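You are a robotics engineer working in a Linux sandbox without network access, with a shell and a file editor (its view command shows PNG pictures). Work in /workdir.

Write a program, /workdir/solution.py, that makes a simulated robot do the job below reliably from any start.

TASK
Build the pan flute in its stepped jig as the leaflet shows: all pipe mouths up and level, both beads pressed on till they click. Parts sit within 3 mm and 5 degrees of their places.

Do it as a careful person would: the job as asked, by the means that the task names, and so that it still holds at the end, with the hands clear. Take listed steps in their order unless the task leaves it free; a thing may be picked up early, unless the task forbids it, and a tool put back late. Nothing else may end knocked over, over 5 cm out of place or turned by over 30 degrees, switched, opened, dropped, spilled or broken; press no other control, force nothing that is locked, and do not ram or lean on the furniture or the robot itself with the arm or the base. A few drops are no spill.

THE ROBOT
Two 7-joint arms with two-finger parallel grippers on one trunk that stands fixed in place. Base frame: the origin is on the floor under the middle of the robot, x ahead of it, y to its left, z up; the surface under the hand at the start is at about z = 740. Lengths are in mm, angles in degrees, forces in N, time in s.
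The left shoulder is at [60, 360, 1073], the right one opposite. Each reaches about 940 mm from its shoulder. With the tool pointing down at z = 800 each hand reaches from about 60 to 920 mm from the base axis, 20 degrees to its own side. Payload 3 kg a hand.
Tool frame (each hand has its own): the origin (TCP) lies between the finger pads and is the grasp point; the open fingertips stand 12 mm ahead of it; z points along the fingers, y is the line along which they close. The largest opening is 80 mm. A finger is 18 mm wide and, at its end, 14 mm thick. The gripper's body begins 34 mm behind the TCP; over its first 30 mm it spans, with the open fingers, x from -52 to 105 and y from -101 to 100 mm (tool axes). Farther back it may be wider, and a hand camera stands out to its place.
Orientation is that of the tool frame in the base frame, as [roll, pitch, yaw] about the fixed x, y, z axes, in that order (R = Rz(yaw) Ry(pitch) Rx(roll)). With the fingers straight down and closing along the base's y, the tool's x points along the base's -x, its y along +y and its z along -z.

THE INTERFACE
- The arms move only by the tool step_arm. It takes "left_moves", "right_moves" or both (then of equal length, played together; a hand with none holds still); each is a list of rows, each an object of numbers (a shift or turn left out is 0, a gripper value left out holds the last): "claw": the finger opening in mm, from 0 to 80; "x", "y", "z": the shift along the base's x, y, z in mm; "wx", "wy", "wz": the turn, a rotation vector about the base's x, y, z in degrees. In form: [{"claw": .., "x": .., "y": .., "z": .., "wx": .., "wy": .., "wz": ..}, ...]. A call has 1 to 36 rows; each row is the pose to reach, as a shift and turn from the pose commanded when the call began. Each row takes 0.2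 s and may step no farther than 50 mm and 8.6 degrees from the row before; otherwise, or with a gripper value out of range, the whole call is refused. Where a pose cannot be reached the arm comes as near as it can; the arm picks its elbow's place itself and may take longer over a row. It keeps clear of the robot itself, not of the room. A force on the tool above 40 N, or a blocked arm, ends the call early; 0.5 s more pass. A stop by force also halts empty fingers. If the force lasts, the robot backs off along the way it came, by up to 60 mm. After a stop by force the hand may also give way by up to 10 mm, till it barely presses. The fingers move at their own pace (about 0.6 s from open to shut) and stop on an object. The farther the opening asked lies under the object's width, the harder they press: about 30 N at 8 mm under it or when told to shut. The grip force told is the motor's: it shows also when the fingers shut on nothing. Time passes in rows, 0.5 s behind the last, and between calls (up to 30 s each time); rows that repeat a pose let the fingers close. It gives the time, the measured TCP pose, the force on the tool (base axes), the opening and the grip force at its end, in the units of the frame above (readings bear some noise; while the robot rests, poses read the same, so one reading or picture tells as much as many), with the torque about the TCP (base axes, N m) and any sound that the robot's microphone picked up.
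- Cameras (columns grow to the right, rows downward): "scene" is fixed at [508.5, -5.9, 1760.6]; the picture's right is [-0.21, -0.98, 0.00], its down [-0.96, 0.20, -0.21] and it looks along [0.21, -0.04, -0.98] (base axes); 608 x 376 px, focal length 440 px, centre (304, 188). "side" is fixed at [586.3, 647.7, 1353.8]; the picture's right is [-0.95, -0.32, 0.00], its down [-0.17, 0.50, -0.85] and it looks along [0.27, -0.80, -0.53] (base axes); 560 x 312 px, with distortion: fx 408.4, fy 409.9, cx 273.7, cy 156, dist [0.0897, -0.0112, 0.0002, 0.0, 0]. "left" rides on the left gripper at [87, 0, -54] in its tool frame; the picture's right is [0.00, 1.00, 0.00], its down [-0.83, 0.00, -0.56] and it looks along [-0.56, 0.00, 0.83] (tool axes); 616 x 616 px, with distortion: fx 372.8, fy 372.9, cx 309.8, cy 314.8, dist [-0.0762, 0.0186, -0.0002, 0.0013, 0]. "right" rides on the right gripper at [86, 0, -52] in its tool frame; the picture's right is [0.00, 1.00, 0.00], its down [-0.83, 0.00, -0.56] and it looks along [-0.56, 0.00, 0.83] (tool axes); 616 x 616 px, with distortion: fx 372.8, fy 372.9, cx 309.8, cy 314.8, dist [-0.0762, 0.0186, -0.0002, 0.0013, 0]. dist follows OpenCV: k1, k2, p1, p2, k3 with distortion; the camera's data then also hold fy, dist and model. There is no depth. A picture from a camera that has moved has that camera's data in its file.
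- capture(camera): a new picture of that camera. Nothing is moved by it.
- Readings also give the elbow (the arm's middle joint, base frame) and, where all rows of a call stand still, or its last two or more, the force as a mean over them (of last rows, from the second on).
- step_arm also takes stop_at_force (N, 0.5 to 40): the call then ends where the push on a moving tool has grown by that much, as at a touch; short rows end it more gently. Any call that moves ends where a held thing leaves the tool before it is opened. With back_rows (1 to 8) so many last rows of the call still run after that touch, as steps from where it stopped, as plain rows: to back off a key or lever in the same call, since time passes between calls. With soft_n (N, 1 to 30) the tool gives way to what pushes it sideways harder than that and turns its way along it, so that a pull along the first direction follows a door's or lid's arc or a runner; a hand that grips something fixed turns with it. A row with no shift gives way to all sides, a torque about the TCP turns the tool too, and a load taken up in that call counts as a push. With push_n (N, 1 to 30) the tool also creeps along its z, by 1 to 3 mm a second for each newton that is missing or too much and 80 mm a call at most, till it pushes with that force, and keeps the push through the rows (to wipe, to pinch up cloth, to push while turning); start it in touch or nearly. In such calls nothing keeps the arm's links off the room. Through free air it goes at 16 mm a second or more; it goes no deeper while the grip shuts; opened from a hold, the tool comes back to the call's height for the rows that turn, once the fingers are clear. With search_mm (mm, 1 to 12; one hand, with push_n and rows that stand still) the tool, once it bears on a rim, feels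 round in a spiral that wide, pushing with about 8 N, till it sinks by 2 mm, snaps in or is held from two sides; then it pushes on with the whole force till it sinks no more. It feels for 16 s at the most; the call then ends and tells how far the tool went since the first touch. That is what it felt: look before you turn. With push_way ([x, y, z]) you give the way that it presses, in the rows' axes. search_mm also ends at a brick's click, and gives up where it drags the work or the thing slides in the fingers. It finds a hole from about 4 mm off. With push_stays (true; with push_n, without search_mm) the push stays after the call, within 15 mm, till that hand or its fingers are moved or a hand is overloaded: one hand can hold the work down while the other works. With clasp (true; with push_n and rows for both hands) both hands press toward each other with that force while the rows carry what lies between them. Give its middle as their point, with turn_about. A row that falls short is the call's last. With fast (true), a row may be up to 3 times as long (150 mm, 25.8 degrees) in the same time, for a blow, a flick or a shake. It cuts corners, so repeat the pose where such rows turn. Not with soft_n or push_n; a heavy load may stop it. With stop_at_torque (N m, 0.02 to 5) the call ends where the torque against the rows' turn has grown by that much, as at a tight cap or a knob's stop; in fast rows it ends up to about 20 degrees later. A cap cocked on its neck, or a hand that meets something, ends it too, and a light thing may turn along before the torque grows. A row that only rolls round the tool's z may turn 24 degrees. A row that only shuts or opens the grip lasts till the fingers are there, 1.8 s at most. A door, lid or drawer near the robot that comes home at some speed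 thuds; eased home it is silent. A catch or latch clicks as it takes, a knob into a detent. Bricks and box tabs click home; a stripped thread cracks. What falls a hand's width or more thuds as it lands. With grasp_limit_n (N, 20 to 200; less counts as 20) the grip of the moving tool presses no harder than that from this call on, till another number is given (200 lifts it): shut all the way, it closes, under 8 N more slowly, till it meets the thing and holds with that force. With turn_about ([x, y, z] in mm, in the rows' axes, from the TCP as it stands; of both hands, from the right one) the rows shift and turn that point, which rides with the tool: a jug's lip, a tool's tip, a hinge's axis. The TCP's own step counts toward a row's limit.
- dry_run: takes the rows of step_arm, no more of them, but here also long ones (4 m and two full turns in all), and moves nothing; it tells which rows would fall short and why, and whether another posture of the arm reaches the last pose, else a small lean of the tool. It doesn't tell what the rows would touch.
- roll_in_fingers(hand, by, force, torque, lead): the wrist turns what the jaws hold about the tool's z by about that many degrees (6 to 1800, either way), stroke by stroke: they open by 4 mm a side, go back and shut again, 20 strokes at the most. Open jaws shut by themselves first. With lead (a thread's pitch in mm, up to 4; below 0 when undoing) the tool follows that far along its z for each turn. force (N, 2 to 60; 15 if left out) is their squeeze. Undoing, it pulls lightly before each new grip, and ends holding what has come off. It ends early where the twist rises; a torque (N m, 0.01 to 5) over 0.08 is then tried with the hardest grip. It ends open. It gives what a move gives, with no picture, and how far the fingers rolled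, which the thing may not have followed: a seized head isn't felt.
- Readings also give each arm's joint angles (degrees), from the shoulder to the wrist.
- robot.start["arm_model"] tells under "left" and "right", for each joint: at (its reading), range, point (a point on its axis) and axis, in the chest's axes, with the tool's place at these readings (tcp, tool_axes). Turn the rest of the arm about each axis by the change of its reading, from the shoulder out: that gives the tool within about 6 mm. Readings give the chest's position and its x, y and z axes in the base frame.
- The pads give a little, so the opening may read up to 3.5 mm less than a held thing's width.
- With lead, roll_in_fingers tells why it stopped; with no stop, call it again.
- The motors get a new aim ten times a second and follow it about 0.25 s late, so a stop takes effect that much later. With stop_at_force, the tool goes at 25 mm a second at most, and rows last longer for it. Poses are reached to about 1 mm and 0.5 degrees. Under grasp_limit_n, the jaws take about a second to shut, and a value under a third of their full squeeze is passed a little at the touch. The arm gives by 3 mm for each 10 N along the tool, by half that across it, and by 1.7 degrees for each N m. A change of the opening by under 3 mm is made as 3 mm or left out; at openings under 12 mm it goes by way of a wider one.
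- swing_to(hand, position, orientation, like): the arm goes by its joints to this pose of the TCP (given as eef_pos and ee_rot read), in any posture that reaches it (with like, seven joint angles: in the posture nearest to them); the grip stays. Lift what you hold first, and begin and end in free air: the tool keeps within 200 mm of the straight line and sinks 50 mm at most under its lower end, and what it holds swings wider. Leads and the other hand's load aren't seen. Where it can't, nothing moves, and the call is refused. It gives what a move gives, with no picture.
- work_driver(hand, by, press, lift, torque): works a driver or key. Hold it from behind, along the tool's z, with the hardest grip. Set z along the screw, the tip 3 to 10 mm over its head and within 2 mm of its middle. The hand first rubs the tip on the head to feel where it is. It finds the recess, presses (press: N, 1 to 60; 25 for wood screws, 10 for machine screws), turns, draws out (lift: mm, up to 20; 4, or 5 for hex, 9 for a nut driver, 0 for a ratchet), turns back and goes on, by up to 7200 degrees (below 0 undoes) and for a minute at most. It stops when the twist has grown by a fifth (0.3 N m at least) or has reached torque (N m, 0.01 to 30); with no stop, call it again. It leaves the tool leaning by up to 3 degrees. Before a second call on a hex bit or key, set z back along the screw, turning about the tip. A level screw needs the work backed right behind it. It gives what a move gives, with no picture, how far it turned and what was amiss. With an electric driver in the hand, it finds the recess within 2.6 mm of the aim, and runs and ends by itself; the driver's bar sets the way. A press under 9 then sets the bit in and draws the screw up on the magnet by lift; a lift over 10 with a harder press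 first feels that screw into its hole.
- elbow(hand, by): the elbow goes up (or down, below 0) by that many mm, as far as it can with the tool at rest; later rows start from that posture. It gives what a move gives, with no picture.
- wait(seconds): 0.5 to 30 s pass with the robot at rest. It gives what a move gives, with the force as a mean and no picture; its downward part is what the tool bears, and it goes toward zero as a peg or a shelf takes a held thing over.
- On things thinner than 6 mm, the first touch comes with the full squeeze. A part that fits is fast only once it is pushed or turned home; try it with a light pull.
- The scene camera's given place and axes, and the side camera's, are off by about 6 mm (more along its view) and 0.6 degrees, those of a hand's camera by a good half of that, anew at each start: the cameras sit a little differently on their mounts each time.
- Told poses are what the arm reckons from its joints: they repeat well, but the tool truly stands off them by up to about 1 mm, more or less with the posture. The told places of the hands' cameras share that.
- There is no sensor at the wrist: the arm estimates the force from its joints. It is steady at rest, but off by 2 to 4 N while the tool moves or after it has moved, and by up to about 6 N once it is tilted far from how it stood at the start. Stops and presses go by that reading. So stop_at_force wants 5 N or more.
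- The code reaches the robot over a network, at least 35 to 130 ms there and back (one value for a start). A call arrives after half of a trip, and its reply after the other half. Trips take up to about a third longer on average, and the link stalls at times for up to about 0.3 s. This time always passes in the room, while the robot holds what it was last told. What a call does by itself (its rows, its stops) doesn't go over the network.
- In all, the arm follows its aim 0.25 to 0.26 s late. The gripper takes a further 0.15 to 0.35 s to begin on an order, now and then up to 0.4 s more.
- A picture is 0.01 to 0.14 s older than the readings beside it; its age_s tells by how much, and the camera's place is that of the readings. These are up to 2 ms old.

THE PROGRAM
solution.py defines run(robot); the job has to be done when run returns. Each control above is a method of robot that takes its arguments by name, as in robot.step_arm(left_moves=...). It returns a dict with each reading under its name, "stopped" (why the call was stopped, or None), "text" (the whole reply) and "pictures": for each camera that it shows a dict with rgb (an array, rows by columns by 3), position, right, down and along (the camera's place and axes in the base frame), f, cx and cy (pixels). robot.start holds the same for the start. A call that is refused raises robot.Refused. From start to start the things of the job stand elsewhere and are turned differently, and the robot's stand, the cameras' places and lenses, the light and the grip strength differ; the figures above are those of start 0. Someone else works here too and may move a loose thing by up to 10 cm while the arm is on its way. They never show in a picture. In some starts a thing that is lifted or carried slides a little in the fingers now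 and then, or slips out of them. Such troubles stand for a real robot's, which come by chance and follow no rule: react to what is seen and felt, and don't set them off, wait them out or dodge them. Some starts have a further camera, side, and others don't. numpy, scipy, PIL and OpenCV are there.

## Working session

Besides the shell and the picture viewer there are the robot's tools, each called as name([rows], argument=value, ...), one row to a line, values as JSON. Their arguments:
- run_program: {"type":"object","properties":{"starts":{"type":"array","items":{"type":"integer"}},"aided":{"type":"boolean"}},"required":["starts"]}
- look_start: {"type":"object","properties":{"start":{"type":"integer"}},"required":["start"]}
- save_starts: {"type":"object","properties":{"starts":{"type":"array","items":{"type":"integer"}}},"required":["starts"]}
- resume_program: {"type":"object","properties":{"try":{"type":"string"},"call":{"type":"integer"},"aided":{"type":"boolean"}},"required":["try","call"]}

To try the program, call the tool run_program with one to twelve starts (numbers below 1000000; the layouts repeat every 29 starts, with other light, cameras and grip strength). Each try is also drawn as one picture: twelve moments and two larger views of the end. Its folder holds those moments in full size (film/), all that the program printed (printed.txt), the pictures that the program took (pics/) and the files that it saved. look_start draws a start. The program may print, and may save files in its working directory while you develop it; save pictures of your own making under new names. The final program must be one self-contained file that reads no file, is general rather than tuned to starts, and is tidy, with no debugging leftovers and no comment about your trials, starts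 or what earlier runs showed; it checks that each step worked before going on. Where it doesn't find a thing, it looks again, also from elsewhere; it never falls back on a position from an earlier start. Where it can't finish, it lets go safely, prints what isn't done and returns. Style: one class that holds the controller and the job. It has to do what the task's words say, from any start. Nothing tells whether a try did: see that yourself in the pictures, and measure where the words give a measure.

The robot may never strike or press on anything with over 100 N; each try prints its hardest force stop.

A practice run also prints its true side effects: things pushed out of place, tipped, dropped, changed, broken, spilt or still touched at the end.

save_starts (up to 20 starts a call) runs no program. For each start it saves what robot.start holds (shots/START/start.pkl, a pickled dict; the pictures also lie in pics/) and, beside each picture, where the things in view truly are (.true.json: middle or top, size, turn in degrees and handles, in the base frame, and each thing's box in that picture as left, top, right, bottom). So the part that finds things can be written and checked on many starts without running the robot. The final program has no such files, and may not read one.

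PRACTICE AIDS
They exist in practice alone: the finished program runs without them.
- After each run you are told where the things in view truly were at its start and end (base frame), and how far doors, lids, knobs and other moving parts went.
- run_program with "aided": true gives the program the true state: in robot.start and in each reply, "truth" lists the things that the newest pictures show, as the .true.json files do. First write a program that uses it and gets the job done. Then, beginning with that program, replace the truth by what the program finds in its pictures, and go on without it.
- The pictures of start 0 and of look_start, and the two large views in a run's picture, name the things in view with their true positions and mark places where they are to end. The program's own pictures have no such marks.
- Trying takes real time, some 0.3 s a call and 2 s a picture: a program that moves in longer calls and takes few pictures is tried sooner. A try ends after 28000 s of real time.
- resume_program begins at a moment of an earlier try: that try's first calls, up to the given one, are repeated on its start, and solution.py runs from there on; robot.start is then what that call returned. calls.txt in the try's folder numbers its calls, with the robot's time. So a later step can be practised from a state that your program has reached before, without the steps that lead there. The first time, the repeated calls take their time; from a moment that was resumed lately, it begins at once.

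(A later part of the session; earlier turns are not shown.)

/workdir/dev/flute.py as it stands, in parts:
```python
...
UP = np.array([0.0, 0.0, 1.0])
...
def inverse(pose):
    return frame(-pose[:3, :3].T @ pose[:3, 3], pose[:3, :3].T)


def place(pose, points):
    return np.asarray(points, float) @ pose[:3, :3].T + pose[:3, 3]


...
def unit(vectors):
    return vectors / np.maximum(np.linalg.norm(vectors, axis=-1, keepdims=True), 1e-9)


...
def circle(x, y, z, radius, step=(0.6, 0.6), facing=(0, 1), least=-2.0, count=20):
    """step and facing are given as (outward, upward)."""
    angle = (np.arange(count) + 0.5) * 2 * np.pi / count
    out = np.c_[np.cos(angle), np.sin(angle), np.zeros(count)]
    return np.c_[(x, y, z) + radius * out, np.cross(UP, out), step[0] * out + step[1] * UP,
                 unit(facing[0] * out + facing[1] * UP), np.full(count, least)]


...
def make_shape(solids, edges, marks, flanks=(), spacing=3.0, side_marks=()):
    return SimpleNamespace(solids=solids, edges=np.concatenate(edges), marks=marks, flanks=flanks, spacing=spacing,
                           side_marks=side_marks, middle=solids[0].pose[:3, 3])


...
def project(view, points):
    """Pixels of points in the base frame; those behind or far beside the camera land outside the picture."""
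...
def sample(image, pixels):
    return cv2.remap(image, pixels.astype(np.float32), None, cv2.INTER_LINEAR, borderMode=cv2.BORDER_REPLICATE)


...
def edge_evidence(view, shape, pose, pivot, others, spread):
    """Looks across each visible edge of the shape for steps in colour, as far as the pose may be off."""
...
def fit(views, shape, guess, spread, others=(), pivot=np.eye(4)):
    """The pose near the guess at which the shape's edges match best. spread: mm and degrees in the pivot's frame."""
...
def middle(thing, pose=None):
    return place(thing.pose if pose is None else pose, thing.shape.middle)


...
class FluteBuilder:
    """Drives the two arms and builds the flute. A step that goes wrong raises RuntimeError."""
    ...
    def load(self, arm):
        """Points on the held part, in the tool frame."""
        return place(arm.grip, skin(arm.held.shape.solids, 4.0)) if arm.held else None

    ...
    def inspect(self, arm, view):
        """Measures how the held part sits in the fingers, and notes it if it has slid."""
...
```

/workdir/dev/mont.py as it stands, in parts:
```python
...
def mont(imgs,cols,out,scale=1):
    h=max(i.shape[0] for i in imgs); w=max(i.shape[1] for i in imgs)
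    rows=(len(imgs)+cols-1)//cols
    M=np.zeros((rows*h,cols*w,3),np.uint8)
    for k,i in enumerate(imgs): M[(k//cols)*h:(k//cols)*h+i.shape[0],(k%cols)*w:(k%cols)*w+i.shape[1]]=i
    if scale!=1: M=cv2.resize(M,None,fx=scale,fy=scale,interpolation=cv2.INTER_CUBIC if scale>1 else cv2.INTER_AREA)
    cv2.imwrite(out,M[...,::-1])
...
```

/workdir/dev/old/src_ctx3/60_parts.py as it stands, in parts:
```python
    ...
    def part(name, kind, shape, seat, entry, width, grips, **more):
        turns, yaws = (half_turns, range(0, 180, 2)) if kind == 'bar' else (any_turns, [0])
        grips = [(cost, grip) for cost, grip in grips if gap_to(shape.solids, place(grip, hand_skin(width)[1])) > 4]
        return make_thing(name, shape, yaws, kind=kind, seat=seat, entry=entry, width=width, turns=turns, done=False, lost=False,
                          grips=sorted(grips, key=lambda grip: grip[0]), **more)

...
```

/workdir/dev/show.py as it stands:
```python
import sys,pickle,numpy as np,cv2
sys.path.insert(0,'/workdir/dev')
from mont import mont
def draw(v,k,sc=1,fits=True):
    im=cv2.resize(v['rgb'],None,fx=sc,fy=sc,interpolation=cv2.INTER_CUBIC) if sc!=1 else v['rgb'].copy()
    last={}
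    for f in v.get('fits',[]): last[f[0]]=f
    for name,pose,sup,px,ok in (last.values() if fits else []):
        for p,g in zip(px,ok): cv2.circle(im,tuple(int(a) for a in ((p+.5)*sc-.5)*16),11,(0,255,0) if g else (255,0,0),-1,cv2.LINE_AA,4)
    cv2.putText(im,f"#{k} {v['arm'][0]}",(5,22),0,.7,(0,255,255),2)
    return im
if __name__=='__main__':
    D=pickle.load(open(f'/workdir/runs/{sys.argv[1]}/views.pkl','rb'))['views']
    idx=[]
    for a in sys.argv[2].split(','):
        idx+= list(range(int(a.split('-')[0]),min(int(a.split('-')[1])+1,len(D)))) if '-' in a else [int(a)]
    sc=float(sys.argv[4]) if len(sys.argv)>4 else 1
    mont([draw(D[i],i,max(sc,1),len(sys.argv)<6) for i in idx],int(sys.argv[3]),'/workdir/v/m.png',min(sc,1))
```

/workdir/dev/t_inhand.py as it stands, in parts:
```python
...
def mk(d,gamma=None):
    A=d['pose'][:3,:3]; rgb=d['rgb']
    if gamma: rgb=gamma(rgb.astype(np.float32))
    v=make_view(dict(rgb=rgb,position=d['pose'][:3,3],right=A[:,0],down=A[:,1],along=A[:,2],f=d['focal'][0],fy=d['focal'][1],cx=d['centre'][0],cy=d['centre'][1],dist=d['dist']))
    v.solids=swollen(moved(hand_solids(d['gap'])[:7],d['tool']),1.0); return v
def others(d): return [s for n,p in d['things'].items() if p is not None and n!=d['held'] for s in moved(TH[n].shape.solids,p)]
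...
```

```bash
cd /workdir; cat dev/src/30_edges.py; sed -n 1,159p dev/src/60_parts.py
```

```text
# ---------------------------------------------------------------- fitting shapes to pictures

NUDGES = [from_twist(0.01 * axis) for axis in np.eye(6)]


def make_view(picture):
    """A picture with its lens, its told place and its gradients."""
    axes = Rotation.from_matrix(np.array([picture['right'], picture['down'], picture['along']]).T).as_matrix()
    rgb = np.asarray(picture['rgb'], np.float32)
    smooth = cv2.GaussianBlur(rgb - 45 * np.exp(-rgb / 35), (0, 0), 0.7)     # with the shadows brightened
    return SimpleNamespace(
        rgb=rgb, pose=frame(picture['position'], axes), solids=[], tint=None,
        focal=np.array([picture['f'], picture.get('fy', picture['f'])]),
        centre=np.array([picture['cx'], picture['cy']]), dist=np.array(picture.get('dist', np.zeros(5)), float),
        along_u=cv2.Scharr(smooth, -1, 1, 0, scale=1 / 32), along_v=cv2.Scharr(smooth, -1, 0, 1, scale=1 / 32))


def project(view, points):
    """Pixels of points in the base frame; those behind or far beside the camera land outside the picture."""
    local = (points - view.pose[:3, 3]) @ view.pose[:3, :3]
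    x, y = local[..., 0] / np.maximum(local[..., 2], 1e-3), local[..., 1] / np.maximum(local[..., 2], 1e-3)
    r2 = np.minimum(x * x + y * y, 2.5)
    k1, k2, p1, p2, k3 = view.dist
    radial = 1 + r2 * (k1 + r2 * (k2 + r2 * k3))
    bent = np.stack([x * radial + 2 * p1 * x * y + p2 * (r2 + 2 * x * x),
                     y * radial + p1 * (r2 + 2 * y * y) + 2 * p2 * x * y], -1)
    return np.where((r2 < 2.5)[..., None], bent * view.focal + view.centre, -1e3)


def in_picture(view, pixels, border=4):
    return ((pixels > border) & (pixels < np.array(view.rgb.shape[1::-1]) - 1 - border)).all(-1)


def sample(image, pixels):
    return cv2.remap(image, pixels.astype(np.float32), None, cv2.INTER_LINEAR, borderMode=cv2.BORDER_REPLICATE)


def outline(shape, eye):
    """The shape's edge samples as seen from the eye (in the shape's frame), with the flanks of its round parts."""
    rows = [shape.edges]
    for x, y, radius, z0, z1 in shape.flanks:
        way = eye[:2] - (x, y)
        if np.hypot(*way) > 1.3 * radius:
            for side in (-1, 1):
                angle = np.arctan2(way[1], way[0]) + side * np.arccos(radius / np.hypot(*way))
                out = np.array([np.cos(angle), np.sin(angle), 0])
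                foot = (x, y, 0) + radius * out
                rows.append(line(foot + (0, 0, z0), foot + (0, 0, z1), out, spacing=shape.spacing))
    edges = np.concatenate(rows)
    sight = unit(eye - edges[:, :3])
    return edges[(sight * edges[:, 9:12]).sum(1) >= edges[:, 12]]


def edge_evidence(view, shape, pose, pivot, others, spread):
    """Looks across each visible edge of the shape for steps in colour, as far as the pose may be off."""
    eye = view.pose[:3, 3]
    edges = outline(shape, place(inverse(pose), eye))
    points = place(pose, edges[:, :3])
    pixels = project(view, points)
    tangent = project(view, place(pose, edges[:, :3] + 0.1 * edges[:, 3:6])) - pixels
    seen = in_picture(view, pixels) & (np.linalg.norm(tangent, axis=1) > 5 / np.linalg.norm(points - eye, axis=1))
    seen[seen] = ~hidden(moved(shape.solids, pose) + others + view.solids,
                         place(pose, edges[seen, :3] + edges[seen, 6:9]), eye)
    if seen.sum() < 4:
        return None
    edges, pixels, tangent = edges[seen], pixels[seen], unit(tangent[seen])
    normal = tangent[:, ::-1] * (1, -1)
    nudged = np.stack([place(pose @ pivot @ step @ inverse(pivot), edges[:, :3]) for step in NUDGES], 1)
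    slope = ((project(view, nudged) - pixels[:, None]) * normal[:, None]).sum(2) / 0.01
    reach = int(np.clip(2.5 * np.linalg.norm(slope * spread, axis=1).max() + 4, 5, 60))
    steps = np.arange(-reach, reach + 0.25, 0.5)
    track = pixels[:, None] + steps[None, :, None] * normal[:, None]
    du, dv = (sum(sample(g, track + k * tangent[:, None]) for k in (-1.2, 0, 1.2)) / 3 for g in (view.along_u, view.along_v))
    across = np.linalg.norm(du * normal[:, :1, None] + dv * normal[:, 1:, None], axis=2)
    askew = np.linalg.norm(du * tangent[:, :1, None] + dv * tangent[:, 1:, None], axis=2)
    before, here, after = across[:, :-2], across[:, 1:-1], across[:, 2:]
    clean = np.maximum(here - 1.5 * askew[:, 1:-1] - 1.5, 0)
    strength = np.where((here > before) & (here >= after) & in_picture(view, track[:, 1:-1], 2), clean / (clean + 9), 0)
    offset = steps[1:-1] + 0.25 * (after - before) / np.maximum(2 * here - before - after, 1e-6)
    best = np.argsort(-strength, axis=1)[:, :8]
    pad = ((0, 0), (0, 8 - best.shape[1]))
    return SimpleNamespace(slope=slope, pixels=pixels, normal=normal, edges=edges,
                           offset=np.pad(np.take_along_axis(offset, best, 1), pad),
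                           strength=np.pad(np.take_along_axis(strength, best, 1), pad))


def settle(evidence, twist, prior, spread, widths):
    """Pulls the edges onto the nearest colour steps. Gives the twist, its score and its information matrix."""
    slope, offset, strength = evidence
    for width in widths:
        miss = offset - (slope @ twist)[:, None]
        pull = strength * np.exp(-0.5 * (miss / width) ** 2)
        total = pull.sum(1)
        weight = total / (total + 0.15) * strength.max(1) / (EDGE_NOISE ** 2 + 0.3 * width ** 2)
        information = slope.T @ (slope * weight[:, None])
        aim = (pull * miss).sum(1) / (total + 1e-9)
        twist = twist + np.linalg.solve(information + np.diag(spread ** -2.0),
                                        slope.T @ (weight * aim) + (prior - twist) / spread ** 2)
    return twist, pull.max(1).sum() - 0.5 * (((twist - prior) / spread) ** 2).sum(), information


def fit(views, shape, guess, spread, others=(), pivot=np.eye(4)):
    """The pose near the guess at which the shape's edges match best. spread: mm and degrees in the pivot's frame."""
    spread, others, pose = np.array(spread, float), list(others), guess
    result = SimpleNamespace(pose=guess, support=0.0, count=0, information=np.zeros((6, 6)))
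    for stage in range(3):
        found = [edge_evidence(v, shape, pose, pivot, others, spread * (stage == 0)) for v in views]
        found = [e for e in found if e is not None]
        if not found:
            return result
        evidence = [np.concatenate([getattr(e, key) for e in found]) for key in ('slope', 'offset', 'strength')]
        slope, offset, strength = evidence
        prior = to_twist(inverse(pose @ pivot) @ guess @ pivot)
        if stage == 0:
            width = np.clip(np.sqrt(((slope * spread) ** 2).sum(1).mean()) / 5, 1.0, 3.0)
            table = (strength[:, None] * np.exp(-0.5 * ((offset[:, None] - np.arange(-64, 65)[:, None]) / width) ** 2)).max(2)
            trials = np.r_[np.zeros((1, 6)), np.random.default_rng(0).normal(size=(3000, 6))] * spread
            scores = table[np.arange(len(slope)), np.clip(np.rint(trials @ slope.T).astype(int) + 64, 0, 128)].sum(1)
            starts, widths = trials[np.r_[0, np.argsort(-scores)[:10]]], np.geomspace(1.3 * width, 0.9, 8)
        else:
            starts, widths = np.zeros((1, 6)), np.geomspace(1.2, 0.7, 5)
        twist, _, information = max((settle(evidence, t, prior, spread, widths) for t in starts), key=lambda r: r[1])
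        pose = from_twist(to_twist(pose @ pivot @ from_twist(twist) @ inverse(pivot)))
    hit = (strength * (abs(offset - (slope @ twist)[:, None]) < 1.2)).max(1)
    return SimpleNamespace(pose=pose, support=float(np.minimum(hit / 0.35, 1).mean()), count=len(hit), information=information)


# ---------------------------------------------------------------- the parts and how they are held

def resting(shape, roll=0.0, pitch=0.0, base=0.0):
    """The pose of a shape tipped about x and y, with its middle over the origin and its lowest point at the base."""
    pose = turn('y', pitch) @ turn('x', roll) @ frame(-shape.middle)
    return shift(z=base - place(pose, skin(shape.solids, 3.0))[:, 2].min()) @ pose


def make_rest(pose, marks, yaws, loose=False):
    """A way that a thing may lie, with its marks above the table and the headings at which to search for it.
    A loose rest also stands for the heights and slopes near its own."""
    marks = [(name, weight, place(pose, points)) for name, weight, points in marks]
    if lean(pose) > 1:
        for _, _, points in marks:
            points[:, 2] = np.maximum(4 * np.round(points[:, 2] / 4), 0)
    return SimpleNamespace(pose=pose, marks=marks, yaws=yaws, loose=loose)


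def make_thing(name, shape, rests, kind=None, alike=(), **more):
    """rests: the usual one first; alike: poses, in the thing's own frame, that its colours cannot tell from its own."""
    return SimpleNamespace(name=name, shape=shape, rests=rests, kind=kind, alike=list(alike), pose=None, lost=True, **more)


def make_fixture(name, shape, yaws):
    return make_thing(name, shape, [make_rest(np.eye(4), shape.marks, yaws)])


def make_hold(cost, pose, width, exact=True, rolls=(0,), reach=0.0):
    """A way to hold a part: the tool's pose in the part's frame. Only an exact hold will do for seating it.
    The tool may come rolled about a point between the pads, where the part rights itself as they close."""
    return SimpleNamespace(cost=cost, pose=pose, width=width, exact=exact, roll_costs=(np.array(rolls) / 6) ** 2,
                           rolls=np.array([shift(z=reach) @ turn('x', roll) @ shift(z=-reach) for roll in rolls]))


def bar_holds(pegged):
    holds = []
    for tilt in range(-48, 49, 8):
        tips = 12 * np.cos(np.radians(tilt)) + 9 * abs(np.sin(np.radians(tilt))) + 2
        for x in (0, -21, 21, -42, 42, -58, 58, -78, 78, -96, 96):
            holds.append(make_hold(((x - 21) / 35) ** 2 + max(tilt, 0) / 16, shift(x, 0, tips) @ tool_axes(0, tilt), 28, abs(x) < 60))
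        for x in (-31.5, 31.5, -73.5, 73.5):
            holds += [make_hold((x / 35) ** 2, shift(x, 8, 7) @ turn('x', -90) @ tool_axes(yaw, tilt), 14, False) for yaw in (0, 180)]
        if pegged:
            holds += [make_hold(3, shift(PEGS[1], 0, COLLAR + tips) @ tool_axes(yaw, tilt), 7, False) for yaw in range(0, 360, 15)]
    return holds


def round_holds(width, stations, pad_points, rolls=(0,)):
    """Holds across a round part, with a station (cost, height) of its axis at a point (cost, x, z) between the pads."""
    return [make_hold(cost + more, shift(z=height) @ tool_axes(0, tilt) @ shift(-x, 0, -z), width, True, rolls, z)
            for cost, height in stations for more, x, z in pad_points for tilt in range(-176, 177, 8)]


def make_part(name, kind, shape, rests, alike, seat, entry, holds, stands):
    """seat: its place in the jig; entry: the height over that where it is free; stands: the ways to set it down.
    Its span runs from its middle to one of its ends."""
    span = {'bar': (104, 0, 0), 'pipe': shape.middle, 'bead': (0, 0, 0)}[kind]
    turns = np.array([turn('z', angle) for angle in range(0, 360, 180 if kind == 'bar' else 10)])
    return make_thing(name, shape, rests, kind, alike, seat=seat, entry=entry, holds=holds, turns=turns, span=np.array(span),
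                      exact_holds=[hold for hold in holds if hold.exact],
                      stands=[resting(shape, roll) for roll in stands], misses=[], shut_in=False, clicked=False, done=False)


def end_for_end(shape):
    return frame(shape.middle) @ turn('y', 180) @ frame(-shape.middle)


def make_bar(name, pegged, height, entry):
    shape, half, whole = bar_shape(pegged), range(0, 180, 2), range(0, 360, 3)
    rests = [make_rest(shift(z=base), shape.marks, half) for base in (0, height)]
    rests += [make_rest(resting(shape, roll, pitch), shape.side_marks if roll > 45 else shape.marks, whole, roll + pitch != 90)
              for roll, pitch in [(90, 0), (25, 0), (65, 0)] + [(roll, pitch) for roll in (0, 90) for pitch in (9, 18, 28)]]
    return make_part(name, 'bar', shape, rests, [end_for_end(shape)] * pegged, shift(z=height), entry, bar_holds(pegged), (0, 90))


def make_pipe(x, length, colour):
    shape, foot = pipe_shape(length, colour), MOUTH - length
    rests = [make_rest(shift(z=base), shape.marks, [0]) for base in (5, 0, 12, *(MOUTH - np.array(PIPE_LENGTHS)))]
    rests += [make_rest(resting(shape, 90, 0, base), shape.side_marks, range(0, 180, 4)) for base in (0, 12, RACK, POST + BAR)]
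    rests += [make_rest(resting(shape, roll), shape.side_marks, range(0, 360, 4), True) for roll in (82, 74, 66, 57, 48, 38, 26)]
    stations = [(0, length - 25), (0.4, length - 16), (1.8, length - 9), (3, length - 3), (3, length / 2), (6, 16)]
    holds = round_holds(16, stations, [(0, 0, 0), (1.5, 0, 7), (2, -6, 8), (2, 6, 8)])
    return make_part(f'{colour} pipe', 'pipe', shape, rests, [end_for_end(shape)], shift(x, 0, foot), POST + BAR + 10 - foot,
                     holds, (0, 90))


def make_bead(name, x):
    shape, top = bead_shape(), POST + COLLAR + BAR
    rests = [make_rest(shift(z=base), shape.marks, [0], True) for base in (0, 12, RACK, POST + BAR, top + 2)]
    alike = [resting(shape, 180)] + [turn('z', yaw) @ resting(shape, roll) for roll in (90, 130) for yaw in range(0, 360, 24)]
    pad_points = [(0, 0, 7), (0.5, -4, 7.5), (0.5, 4, 7.5), (1.2, -6, 8), (1.2, 6, 8), (3, 0, 11), (4, -5, 11), (4, 5, 11)]
    holds = round_holds(19, [(0, 8)], pad_points, (0, -5, 5, -10, 10))
    return make_part(name, 'bead', shape, rests, alike, shift(x, 0, top), 22, holds, (0, 102))


def make_parts():
    """The parts in the leaflet's order."""
    return [make_bar('pegged bar', True, POST, 16), *map(make_pipe, HOLES, PIPE_LENGTHS, PIPE_COLOURS),
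            make_bar('upper bar', False, POST + COLLAR, MOUTH + 10 - POST - COLLAR),
            *map(make_bead, ('first bead', 'second bead'), PEGS)]


def middle(thing, pose=None):
    return place(thing.pose if pose is None else pose, thing.shape.middle)


def grounded(part, pose):
    """The pose, raised if it reaches into the table."""
    return shift(z=max(TABLE - place(pose, skin(part.shape.solids, 12.0))[:, 2].min(), 0)) @ pose


def refit(views, thing, guess, spread, others):
    """Fits a resting thing. spread: mm along the table and upward, and degrees of tipping."""
    along, upward, tipping = spread
    swing = np.degrees(along / max(thing.shape.solids[0].half))
    return fit(views, thing.shape, guess, (along, along, upward, tipping, tipping, swing), others,
               inverse(guess) @ frame(middle(thing, guess)))


def wrong_way_round(views, thing, pose, others):
    """Tells whether the thing is a pipe whose mouth, at this pose, would show brighter than its closed foot."""
    shades = []
    for end in (pose, pose @ end_for_end(thing.shape)) if thing.kind == 'pipe' else ():
        points, values = place(end, ring(2, 2 * thing.shape.middle[2])), []
        for view in views:
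            eye, pixels = view.pose[:3, 3], project(view, points)
            if (unit(eye - points[0]) @ end[:3, 2] > 0.42 and in_picture(view, pixels).all()
                    and not hidden(others + view.solids, points, eye).any()):
                values.append(sample(tint(view), pixels[None])[0, :, 0].min())
        shades.append(np.mean(values) if values else DUSK + 0.8 * abs(pose[2, 2]))
    return bool(shades) and shades[0] > shades[1]


def solve_mount(sightings, jig, jig_spread):
    """The hand camera's true place against its told one, and the jig's pose, from several sightings of the jig."""
    floor = np.diag(np.array([0.4, 0.4, 0.4, 0.08, 0.08, 0.08]) ** 2)
    weights = [np.linalg.cholesky(np.linalg.inv(np.linalg.inv(s.information + 1e-3 * np.eye(6)) + floor)).T for s in sightings]

    def misses(x):
        mount, pose = from_twist(x[:6]), jig @ from_twist(x[6:])
        return np.concatenate([w @ to_twist(inverse(pose) @ s.told @ mount @ s.seen) for s, w in zip(sightings, weights)]
                              + [x[:6] / (4, 4, 5, 0.4, 0.4, 0.4), x[6:] / jig_spread])

    x = least_squares(misses, np.zeros(12), loss='soft_l1', f_scale=2.5).x
    return from_twist(x[:6]), jig @ from_twist(x[6:])


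def upright(pose):
    """The pose set upright on the table."""
    return shift(pose[0, 3], pose[1, 3], TABLE) @ turn('z', heading(pose))


def offset(part, pose, wanted):
    """How far (mm) and by how much (degrees) the part at this pose is off the wanted one."""
    between = inverse(wanted) @ pose
    angle = max(lean(between), abs(wrap(2 * heading(between))) / 2 * (part.kind == 'bar'))
    return np.linalg.norm(middle(part, pose) - middle(part, wanted)), angle
```

```bash
cd /workdir; python dev/show.py 024_start301 41,42,44,45 2 0.95; grep -n "def pipe_shape" -A16 dev/src/20_shapes.py; cat dev/t_inhand.py | cut -c1-260; cat dev/mk_hand.py | cut -c1-240
```

```text
111:def pipe_shape(length, colour):
112-    edges = [circle(0, 0, length, 7.14, count=24), circle(0, 0, length, 5.66, (0, 0.6), count=24)]
113-    edges += [circle(0, 0, z, 8, (0.6, 0), count=30) for z in (3.3, 8.2, length - 8.06)]
114-    marks = [(colour, 1.0, spots([0], [0], np.linspace(length - 38, length - 20, 4))),
115-             ('cane', 0.6, ring(6.5, length)), ('dark', 0.4, spots([0], [0], [length]))]
116-    along, lit = np.linspace(14, length - 14, 7), f'lit {colour}'
117-    side_marks = [(lit, 1.0, spots((-3, 3), [0], along)), (lit, -0.5, spots((-18, 18), [0], along)),
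118-                  (lit, -0.3, spots([0], [0], (-8, length + 8)))]
119-    return make_shape([rod(0, 0, 8, 0, length)], edges, marks, [(0, 0, 8, 3.3, length - 1)], 4.0, side_marks)
120-
121-
122-def bead_shape():
123-    edges = [circle(0, 0, BEAD, 6, (0, 0.6), count=24), circle(0, 0, 12.9, 9.45, (0.6, 0.3), count=28),
124-             circle(0, 0, 2.8, 9.45, (0.6, -0.6), (-1, 0.6), 0, 28), circle(0, 0, 0, 8.1, (0.6, -0.6), (1, -0.6), 0, 28)]
125-    marks = [('pink', 1.0, np.r_[ring(5, 14, 6), [(0, 0, 14)]]), ('pink', -1.0, ring(18, 10, 10))]
126-    return make_shape([rod(0, 0, 9.45, 2.8, 12.9), rod(0, 0, 7.5, 0, 14.7), rod(0, 0, 6, 0, BEAD)], edges, marks,
127-                      [(0, 0, 9.45, 2.8, 12.9)], 2.0)
import sys; sys.path.insert(0,'/workdir/dev')
from lv import *; import flute
H=pickle.load(open('/workdir/dev/hand.pkl','rb')); TH={t.name:t for t in things()}
def mk(d,gamma=None):
    A=d['pose'][:3,:3]; rgb=d['rgb']
    if gamma: rgb=gamma(rgb.astype(np.float32))
    v=make_view(dict(rgb=rgb,position=d['pose'][:3,3],right=A[:,0],down=A[:,1],along=A[:,2],f=d['focal'][0],fy=d['focal'][1],cx=d['centre'][0],cy=d['centre'][1],dist=d['dist']))
    v.solids=swollen(moved(hand_solids(d['gap'])[:7],d['tool']),1.0); return v
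def others(d): return [s for n,p in d['things'].items() if p is not None and n!=d['held'] for s in moved(TH[n].shape.solids,p)]
if __name__=='__main__':
    G={'lin':None,'log60':lambda r:150*np.log1p(r/60),'log25':lambda r:100*np.log1p(r/25)}
    R={}
    for d in H:
        part=TH[d['held']]; key=part.kind if part.kind!='bar' else part.name; o=others(d)
        for g,fn in G.items():
            v=mk(d,fn); pose=d['tool']@d['grip']
            a=fit([v],part.shape,pose,(0.7,0.8,0.6,0.7,0.9,0.7),o,inverse(d['grip']))
            b=fit([v],part.shape,shift(z=-9)@pose@(shift(x=5) if part.kind=='bar' else np.eye(4)),(1,1,1,1,1,1),o,inverse(d['grip']))
            R.setdefault((key,g),[]).append((a.support,b.support))
    for k in sorted(R):
        A=np.array(R[k]); print(k,len(A),'true',np.percentile(A[:,0],[0,5,25,50]).round(2),'false',np.percentile(A[:,1],[50,90,100]).round(2),'margin',np.percentile(A[:,0]-A[:,1],[2,10,50]).round(2))
import sys; sys.path.insert(0,'/workdir/dev')
import pickle,glob,numpy as np
out=[]
for r in sorted(glob.glob('/workdir/runs/02[0234]_*')+glob.glob('/workdir/runs/01[89]_*')):
    try: D=pickle.load(open(r+'/views.pkl','rb'))
    except Exception: continue
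    n=0
    for k,d in enumerate(D['views']):
        if d['held'] and d.get('grip') is not None:
            n+=1
            fits=[f for f in d.get('fits',[]) if f[0]==d['held']]
            low=fits and min(f[2] for f in fits)<.6
            if low or n%5==0: out.append(dict(d,run=r.split('/')[-1],k=k,mount=D['mount'][d['arm']],fits=[f[:3] for f in fits]))
pickle.dump(out,open('/workdir/dev/hand.pkl','wb')); print(len(out))
```

View /workdir/v/m.png

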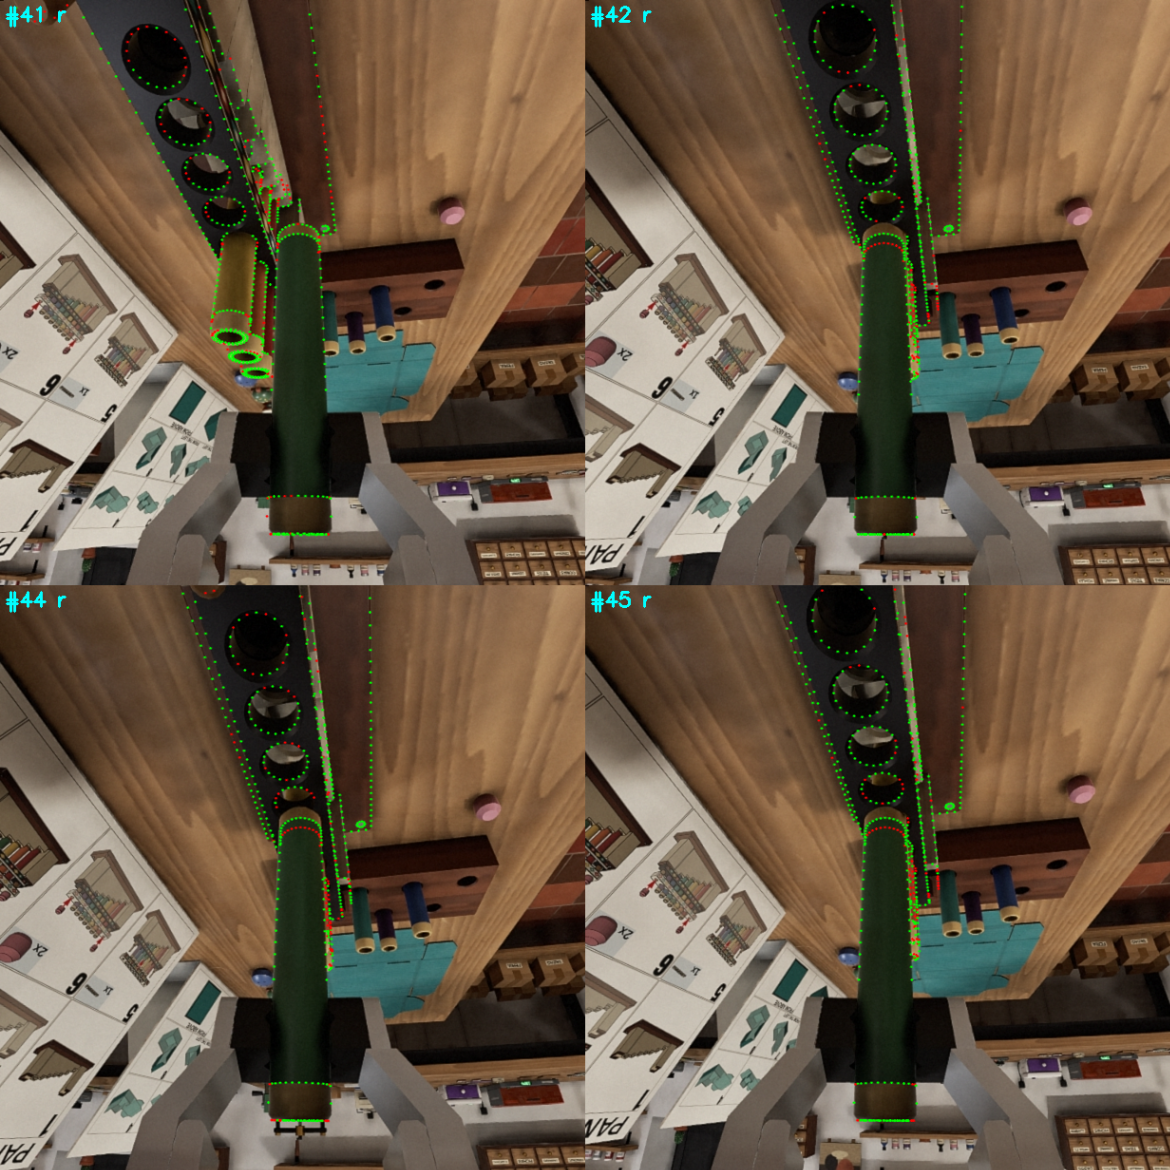

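```bash
cd /workdir; cat > dev/t_x.py <<'E'
from t_inhand import *; from mont import mont
np.set_printoptions(suppress=True,precision=2,linewidth=200)
D=pickle.load(open('/workdir/runs/024_start301/views.pkl','rb')); V=D['views']; part=TH['green pipe']
good=inverse(V[41]['tool'])@[f for f in V[41]['fits'] if f[0]=='green pipe'][0][1]
ims=[]
for k in (41,42):
    d=V[k]; v=mk(d); o=others(d)
    for name,pose in (('good',d['tool']@good),('fit',[f for f in d['fits'] if f[0]=='green pipe'][0][1])):
        e=edge_evidence(v,part.shape,pose,inverse(good),o,np.zeros(6)); hit=(e.strength*np.exp(-.5*(e.offset/.9)**2)).max(1); z=e.edges[:,2]; flank=abs(e.edges[:,5])>.9
        print(k,name,'tot',hit.sum().round(1),[(n,int(m.sum()),hit[m].sum().round(1)) for n,m in (('3.3',~flank&(z<4)),('8.2',~flank&(z>4)&(z<9)),('92',~flank&(z>90)&(z<93)),('100',~flank&(z>99)),('flank',flank))])
        im=cv2.resize(v.rgb.astype(np.uint8)[215:295,275:355],None,fx=7,fy=7,interpolation=cv2.INTER_CUBIC); im=(255*(im/255.)**.7).astype(np.uint8)
        for p,h in zip(e.pixels,hit): cv2.circle(im,(int((p[0]-275+.5)*7),int((p[1]-215+.5)*7)),2,(0,255,0) if h>.15 else (255,0,0),-1)
        ims.append(im)
mont(ims,2,'v/m.png',.8)
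E
python dev/t_x.py | sed 's/np.float..//g'
```

```text
41 good tot 66.5 [('3.3', 18, (8.8)), ('8.2', 18, (10.6)), ('92', 13, (6.3)), ('100', 46, (24.2)), ('flank', 34, (16.7))]
41 fit tot 66.5 [('3.3', 18, (8.8)), ('8.2', 18, (10.6)), ('92', 13, (6.3)), ('100', 46, (24.2)), ('flank', 34, (16.7))]
42 good tot 67.9 [('3.3', 18, (8.1)), ('8.2', 18, (10.8)), ('92', 13, (6.6)), ('100', 46, (23.8)), ('flank', 34, (18.7))]
42 fit tot 75.9 [('3.3', 18, (10.4)), ('8.2', 18, (2.7)), ('92', 13, (6.7)), ('100', 46, (34.4)), ('flank', 32, (21.8))]
```

View /workdir/v/m.png

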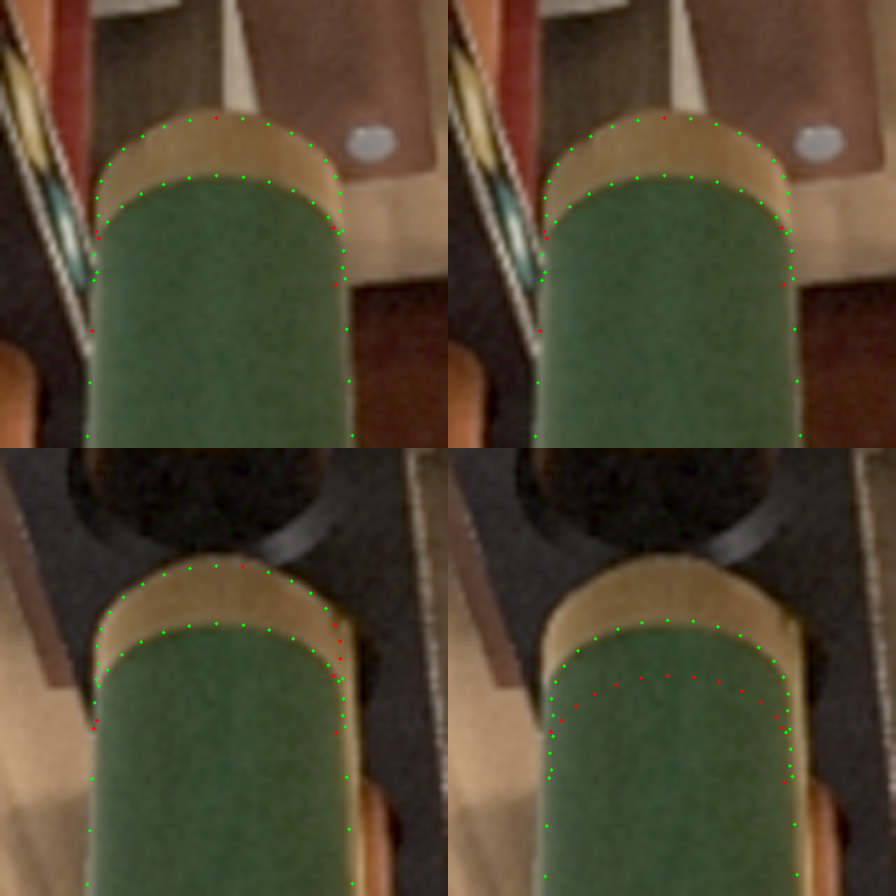

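```bash
cd /workdir; sed -n 1,110p dev/src/20_shapes.py
```

```text
# ---------------------------------------------------------------- the shapes of the things
# A shape has solids, edge samples, flanks (round walls along z) and marks (points of known colour; side marks
# are those that hold when it lies on its side).
# An edge sample is a row of: point, tangent, a step into free air, and a direction with the least
# cosine between it and the line of sight at which the edge shows.

def line(start, end, out, facing=UP, least=-2.0, spacing=4.0):
    start, end = np.array(start, float), np.array(end, float)
    count = max(2, int(np.linalg.norm(end - start) / spacing))
    points = start + ((np.arange(count) + 0.7) / (count + 0.4))[:, None] * (end - start)
    return np.c_[points, np.tile(np.r_[unit(end - start), 0.6 * np.array(out), facing, least], (count, 1))]


def rectangle(x0, x1, y0, y1, z, rise=1, spacing=4.0):
    return np.concatenate([line((x0, y, z), (x1, y, z), (0, s, rise), spacing=spacing) for y, s in ((y0, -1), (y1, 1))]
                          + [line((x, y0, z), (x, y1, z), (s, 0, rise), spacing=spacing) for x, s in ((x0, -1), (x1, 1))])


def circle(x, y, z, radius, step=(0.6, 0.6), facing=(0, 1), least=-2.0, count=20):
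    """step and facing are given as (outward, upward)."""
    angle = (np.arange(count) + 0.5) * 2 * np.pi / count
    out = np.c_[np.cos(angle), np.sin(angle), np.zeros(count)]
    return np.c_[(x, y, z) + radius * out, np.cross(UP, out), step[0] * out + step[1] * UP,
                 unit(facing[0] * out + facing[1] * UP), np.full(count, least)]


def bore(x, z, radius, chamfer, up=1, count=20):
    """The rim of a chamfered hole: the chamfer's inner edge, or its outer one where that hides it."""
    return np.r_[circle(x, 0, z - up * chamfer, radius, (0, up * (chamfer + 0.5)), (-1, up), 0.05, count),
                 circle(x, 0, z, radius + chamfer, (0, up * 0.5), (1, -up), 0.05, count)]


def spots(xs, ys, zs):
    return np.array([(x, y, z) for x in xs for y in ys for z in zs], float)


def ring(radius, z, count=8):
    return circle(0, 0, z, radius, count=count)[:, :3]


def make_shape(solids, edges, marks, flanks=(), spacing=3.0, side_marks=()):
    return SimpleNamespace(solids=solids, edges=np.concatenate(edges), marks=marks, flanks=flanks, spacing=spacing,
                           side_marks=side_marks, middle=solids[0].pose[:3, 3])


def joined(shapes, poses):
    """One shape made of several upright ones."""
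    edges = [np.c_[place(pose, shape.edges[:, :3]), shape.edges[:, 3:12] @ np.kron(np.eye(3), pose[:3, :3].T), shape.edges[:, 12]]
             for shape, pose in zip(shapes, poses)]
    flanks = [(*place(pose, (x, y, (z0 + z1) / 2))[:2], radius, z0 + pose[2, 3], z1 + pose[2, 3])
              for shape, pose in zip(shapes, poses) for x, y, radius, z0, z1 in shape.flanks]
    return make_shape([s for shape, pose in zip(shapes, poses) for s in moved(shape.solids, pose)], edges, [], flanks)


def jig_shape():
    """x runs from the longest pipe to the shortest; the origin is on the table."""
    solids = [box(-124, 124, -44.5, 44.5, 0, 12)]
    edges = [rectangle(-124, 124, -44.5, 44.5, 12, spacing=6)]
    for x, length in zip(HOLES, PIPE_LENGTHS):
        top = STEP_TOP - length
        solids.append(box(x - 10.5, x + 10.5, -16, 16, 12, top))
        edges += [rectangle(x - 10.5, x + 10.5, -16, 16, top), bore(x, top, 8.65, 0.9, count=14)]
    for s in (-1, 1):
        solids += [box(s * 78, s * 111.7, -20.8, 20.8, 12, POST), box(s * 104.5, s * 111.7, -20.8, 20.8, POST, POST + 5)]
        edges += [line((s * 78, -20.8, POST), (s * 78, 20.8, POST), (-s, 0, 1)),
                  line((s * 111.7, -20.8, POST), (s * 111.7, 20.8, POST), (s, 0, 0)),
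                  line((s * 104.5, -14.6, POST), (s * 104.5, 14.6, POST), (-s, 0, 1)),
                  line((s * 104.5, -14.6, POST + 5), (s * 104.5, 14.6, POST + 5), (-s, 0, 1), (s, 0, 0), 0.05)]
        for t in (-1, 1):
            solids.append(box(s * 84.5, s * 104.5, t * 14.6, t * 20.8, POST, POST + 5))
            edges += [line((s * 78, t * 20.8, POST), (s * 111.7, t * 20.8, POST), (0, t, 0)),
                      line((s * 84.5, t * 14.6, POST), (s * 104.5, t * 14.6, POST), (0, -t, 1)),
                      line((s * 84.5, t * 14.6, POST + 5), (s * 104.5, t * 14.6, POST + 5), (0, -t, 1), (0, t, 0), 0.05),
                      circle(s * 116, t * 36, 12.5, 3.3, count=10)]
            edges += [line((s * x, t * 20.8, 12), (s * x, t * 20.8, POST), (s * o, t, 0), spacing=6)
                      for x, o in ((78, -1), (111.7, 1))]
    steps = np.concatenate([spots([x], (-12, 12), [STEP_TOP - n]) for x, n in zip(HOLES, PIPE_LENGTHS)])
    rim = np.linspace(-110, 110, 9)
    marks = [('maple', 1.0, steps), ('maple', 0.6, spots((-95, -84, 84, 95), (-8, 8), [POST])),
             ('walnut', 1.0, spots(rim, (-38, 38), [12])),
             ('walnut', 0.4, np.r_[spots((-108, 108), (-12, 0, 12), [POST + 5]), spots((-95, 95), (-18, 18), [POST + 5])]),
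             ('walnut', -0.5, np.r_[spots(rim, (-60, 60), [0]), spots((-138, 138), (-30, 0, 30), [0])])]
    return make_shape(solids, edges, marks)


def bar_shape(pegged):
    solids = [box(-104, 104, -14, 14, 0, BAR)]
    edges = [rectangle(-104, 104, -14, 14, BAR), rectangle(-104, 104, -14, 14, 0, -1, 6)]
    edges += [line((s * 104, t * 14, 0), (s * 104, t * 14, BAR), (s, t, 0)) for s in (-1, 1) for t in (-1, 1)]
    edges += [bore(x, z, 8.55, 1.35, up) for x in HOLES for z, up in ((BAR, 1), (0, -1))]
    flanks = []
    for x in PEGS:
        if pegged:
            solids += [rod(x, 0, 6.5, BAR, COLLAR), rod(x, 0, 3.5, COLLAR, PIN)]
            flanks += [(x, 0, 6.5, BAR + 1.3, COLLAR - 1.3), (x, 0, 3.5, COLLAR, PIN - 1)]
            edges += [circle(x, 0, z, 6.5, count=14) for z in (BAR + 1.3, COLLAR - 1.3)]
            edges += [circle(x, 0, COLLAR, 5.2, (0, 0.6), count=12), circle(x, 0, PIN, 2.5, (0, 0.6), count=10)]
        else:
            edges += [bore(x, z, 4.1, 1.3, up, 14) for z, up in ((BAR, 1), (0, -1))]
    colour, along = 'ebony' if pegged else 'ivory', np.linspace(-94.5, 94.5, 10)
    marks = [(colour, 1.0, np.r_[spots(along, (-10, 10), [BAR]), spots((-100, 100), [0], [BAR])]),
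             (colour, -0.6, spots(along, (-27, 27), [7])), (colour, -0.4, spots((-117, 117), (-8, 0, 8), [7])),
             ('dark', 0.4, spots(HOLES, [0], [BAR]))]
    if pegged:
        marks.append((colour, -0.3, spots(PEGS, [0], [COLLAR - 4])))
    side_marks = [(colour, 1.0, spots(along, (4, 12), [7])), (colour, -0.6, spots(along, [0], (-24, 38))),
                  (colour, -0.4, spots((-117, 117), (-8, 8), [7]))]
    return make_shape(solids, edges, marks, flanks, side_marks=side_marks)
```

```bash
cd /workdir; cat > dev/mk_grasps.py <<'E'
import pickle,glob,numpy as np
G=[]
for r in sorted(glob.glob('/workdir/runs/02[02-9]_*')+glob.glob('/workdir/runs/01[89]_*')):
    try: D=pickle.load(open(r+'/views.pkl','rb'))
    except Exception: continue
    cur=None
    for k,d in enumerate(D['views']):
        if not(d['held'] and d.get('grip') is not None): cur=None; continue
        if cur is None or cur['held']!=d['held']: cur=dict(run=r.split('/')[-1],held=d['held'],anchor=d['grip'],views=[]); G.append(cur)
        cur['views'].append(k)
pickle.dump(G,open('/workdir/dev/grasps.pkl','wb')); print(len(G),sum(len(g['views']) for g in G))
E
python dev/mk_grasps.py
cat > dev/t_foot.py <<'E'
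from t_inhand import *
G=pickle.load(open('/workdir/dev/grasps.pkl','rb')); run=None; R=[]
for g in G:
    if 'pipe' not in g['held']: continue
    if g['run']!=run: run=g['run']; V=pickle.load(open(f'/workdir/runs/{run}/views.pkl','rb'))['views']
    part=TH[g['held']]; L=2*part.shape.middle[2]
    for k in g['views'][1:3]:
        d=V[k]; v=mk(d); sh=make_shape(part.shape.solids,[circle(0,0,z,8,(.6,0),count=30) for z in (8.2,L-8.06)],[],part.shape.flanks,4.)
        f=fit([v],sh,d['tool']@g['anchor'],(.7,.8,.6,.7,.6,.7),others(d),inverse(g['anchor']))
        if f.support<.8: continue
        eye=place(inverse(f.pose),v.pose[:3,3]); o=unit(eye*(1,1,0)); p=8*o+(0,0,3.3); s=unit(eye-p); ang=np.degrees(np.arcsin(s[2]))
        n=unit(np.cross(np.cross(UP,o),s)); n*=-np.sign(n[2]); t=np.arange(-1.5,3.5,.05)
        px=project(v,place(f.pose,p+t[:,None]*n)); c=sample(cv2.GaussianBlur(v.rgb,(0,0),.7),px[None])[0]; gr=np.linalg.norm(c[6:]-c[:-6],axis=1)
        if gr.max()>25: R.append((ang,t[gr.argmax()+3]))
R=np.array(R)
for a in range(10,75,5):
    m=(R[:,0]>=a)&(R[:,0]<a+5)
    if m.any(): print(a,m.sum(),np.percentile(R[m,1],[25,50,75]).round(2))
E
time python dev/t_foot.py
```

```text
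317 1423
15 2 [2.11 2.13 2.14]
25 1 [1.5 1.5 1.5]
30 1 [1.2 1.2 1.2]
35 4 [0.83 1.   1.05]
40 4 [0.75 0.78 0.81]
45 12 [0.05 0.33 0.35]
50 17 [-0.1   0.1   0.15]
55 34 [0.01 0.15 0.79]
60 7 [-0.27 -0.05  0.1 ]
65 3 [-0.57 -0.3  -0.12]
real	0m10.006s
user	0m17.610s
sys	0m0.735s
```

```bash
cd /workdir; cat > dev/t_grasp.py <<'E'
"""Replays inspect over all recorded grasps; lists views whose estimate strays from the grasp's median."""
from t_inhand import *; import types
np.set_printoptions(suppress=True,precision=1,linewidth=200)
G=pickle.load(open('/workdir/dev/grasps.pkl','rb')); run=None; R={}; part_of=sys.argv[1]; half=int(sys.argv[2]) if len(sys.argv)>2 else None
for gi,g in enumerate(G):
    if part_of not in g['held'] or (half is not None and gi*2//len(G)!=half): continue
    if g['run']!=run: run=g['run']; V=pickle.load(open(f'/workdir/runs/{run}/views.pkl','rb'))['views']
    part=TH[g['held']]; arm=types.SimpleNamespace(held=part,anchor=g['anchor'],grip=g['anchor']); out=[]
    for k in g['views']:
        d=V[k]; b=types.SimpleNamespace(pose=lambda a:d['tool'],solids=lambda *a:others(d)); old=arm.anchor
        try: FluteBuilder.inspect(b,arm,mk(d)); flag='*' if arm.anchor is not old else ''
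        except RuntimeError: flag='!'
        out.append((k,flag,place(arm.grip,[(0,0,0)] if part.kind!='bar' else [(90,0,0),(-90,0,0)]).ravel()))
    P=np.array([o[2] for o in out]); ref=place(g['anchor'],[(0,0,0)] if part.kind!='bar' else [(90,0,0),(-90,0,0)]).ravel()
    dev=abs(P-np.median(P,0)).max(1); R.setdefault('dev',[]).extend(dev); R.setdefault('anc',[]).extend(abs(P-ref).max(1))
    if dev.max()>1.6 or any(o[1] for o in out): print(g['run'][:3],g['run'][9:],g['held'][:6],*[f'#{k}{f}:{abs(p-ref).max():.1f}' for k,f,p in out[:12]])
for k,v in R.items(): print(k,len(v),np.percentile(v,[50,75,90,95,98]).round(2).tolist())
E
export OMP_NUM_THREADS=1 OPENBLAS_NUM_THREADS=1; cat > dev/two.sh <<'E'
export OMP_NUM_THREADS=1 OPENBLAS_NUM_THREADS=1; (python dev/t_grasp.py $1 0 > /tmp/a.txt 2>&1 & python dev/t_grasp.py $1 1 > /tmp/b.txt 2>&1; wait); cat /tmp/a.txt /tmp/b.txt | cut -c1-170
E
time sh dev/two.sh pipe
```

```text
018 3 red pi #19:0.4 #20:0.2 #21:2.7 #22:0.2 #23:2.6 #24:0.3 #25:0.2 #26:0.2 #27:0.3 #28:0.3 #29:0.2 #30:0.2
018 3 purple #83:0.2 #84:0.3 #85:0.6 #86*:4.3
018 4 red pi #19:1.1 #20:1.2 #21:1.2 #22*:2.7
018 4 teal p #59:0.6 #60:0.6 #61:0.5 #62:1.3
020 12 red pi #19:0.5 #20:0.8 #21:0.6 #22*:7.1
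020 19 teal p #55:0.4 #56:0.6 #57:0.7 #58*:5.2
020 22 red pi #14:0.4 #15:2.2 #16:2.2 #17:0.6 #18:0.4 #19:0.4 #20:0.4 #21:0.6 #22:0.7 #23:0.9
020 22 orange #27*:1.2 #28:1.3 #29:1.2 #30:0.6
020 22 yellow #34:0.2 #35:0.4 #36:0.3 #37:2.8
020 22 blue p #55*:20.4 #56:20.4
022 233 yellow #33:0.4 #34:0.5 #35:0.8 #36*:1.9
022 233 green  #40*:22.0 #41:22.1 #42!:22.1 #43*:22.9
022 233 purple #79:0.3 #80:0.4 #81:0.4 #82*:3.9 #83*:0.5 #84:0.5 #85:0.5
022 236 purple #76*:11.1 #77:11.1 #78:11.1 #79:10.8
022 240 orange #35:1.3 #36:1.2 #37:1.2 #38:0.5
022 240 purple #95:0.5 #96*:10.7 #97!:10.7 #98*:6.3
023 261 red pi #14:0.5 #15:0.6 #16:0.8 #17:2.8
023 261 orange #21*:1.5 #22:1.5 #23:1.4 #24:0.8
023 261 yellow #28:0.6 #29:0.6 #30:0.8 #31:4.0
023 261 blue p #49:0.6 #50:0.9 #51:1.0 #52:1.7
dev 469 [0.14, 0.35, 0.9, 1.38, 2.59]
anc 469 [0.53, 0.83, 1.26, 2.51, 10.79]
023 264 purple #80:0.3 #81:0.1 #82:0.2 #83:2.2
023 273 red pi #27:0.4 #28:0.6 #29*:0.6 #30:0.6 #31:0.6 #32:0.6 #33:0.6 #34:0.6 #35:0.6 #36:0.7 #37:0.7 #38:0.7
023 273 yellow #59:1.5 #60:1.1 #61:1.0 #62:0.9 #63:0.9 #64:0.9 #65*:0.5
023 273 green  #69*:0.7 #70:0.9 #71:0.9 #72:0.5
023 273 blue p #83:0.5 #84:0.5 #85:0.7 #86:1.2
023 280 red pi #14:0.2 #15:0.2 #16:0.2 #17:0.2 #18:0.2 #19:0.2 #20:0.2 #21:0.2 #22:0.2 #23:0.3 #24:0.3 #25:0.3
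023 280 teal p #60*:23.1 #61:23.1 #62!:23.1
023 283 red pi #19:0.3 #20:3.5 #21:1.6 #22:1.7 #23:1.7 #24:2.0 #25:2.0 #26:2.1 #27:1.9 #28:1.7 #29:1.7 #30:1.5
023 283 yellow #41:0.3 #42:0.4 #43:0.3 #44*:6.9
023 286 yellow #32:0.7 #33:2.3 #34:0.5 #35:1.2
024 291 purple #61:1.1 #62:1.0 #63:1.2 #64*:3.2 #65*:4.9 #66:4.9 #67:4.8 #68:4.6 #69:5.2 #70:5.2 #71:5.1 #72:4.8
024 299 teal p #42:0.3 #43:0.5 #44:0.6 #45*:8.8 #46*:0.8 #47:0.7 #48*:9.1 #49*:8.8 #50!:8.8 #51!:8.8
024 301 yellow #33:0.6 #34:1.3 #35:0.8 #36:1.5
024 301 green  #40:1.1 #41:1.4 #42:3.4 #43:2.4 #44:2.5 #45:2.8 #46:2.2 #47:2.1 #48:2.4 #49:2.2 #50:2.4 #51*:10.2
024 301 green  #56:0.2 #57:0.5 #58:0.2 #59:2.0
024 301 blue p #70:0.4 #71:0.5 #72:0.6 #73:1.5
024 311 red pi #19:0.9 #20:0.9 #21:0.9 #22:0.8
024 311 teal p #47:0.5 #48:0.6 #49:0.4 #50*:1.4
024 313 orange #21:0.5 #22:2.2 #23:0.6 #24:1.5
024 313 yellow #28:1.0 #29:0.7 #30:2.8 #31:1.7
024 316 orange #26*:1.0 #27:1.0 #28:1.0 #29:0.4
024 318 red pi #14:0.9 #15:0.9 #16:1.1 #17*:6.1 #18:1.4 #19:1.4 #20:6.5 #21:6.3 #22*:1.2 #23:1.1 #24:1.2
024 318 orange #28*:2.1 #29:2.1 #30:2.1 #31:1.2
024 318 yellow #35:0.4 #36:0.7 #37:0.9 #38:2.6
024 318 teal p #49:0.2 #50*:0.5 #51:0.4 #52:1.0
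dev 472 [0.19, 0.67, 1.52, 3.33, 4.79]
anc 472 [0.65, 1.0, 1.99, 3.65, 7.97]
real	0m25.609s
user	0m45.333s
sys	0m1.863s
```

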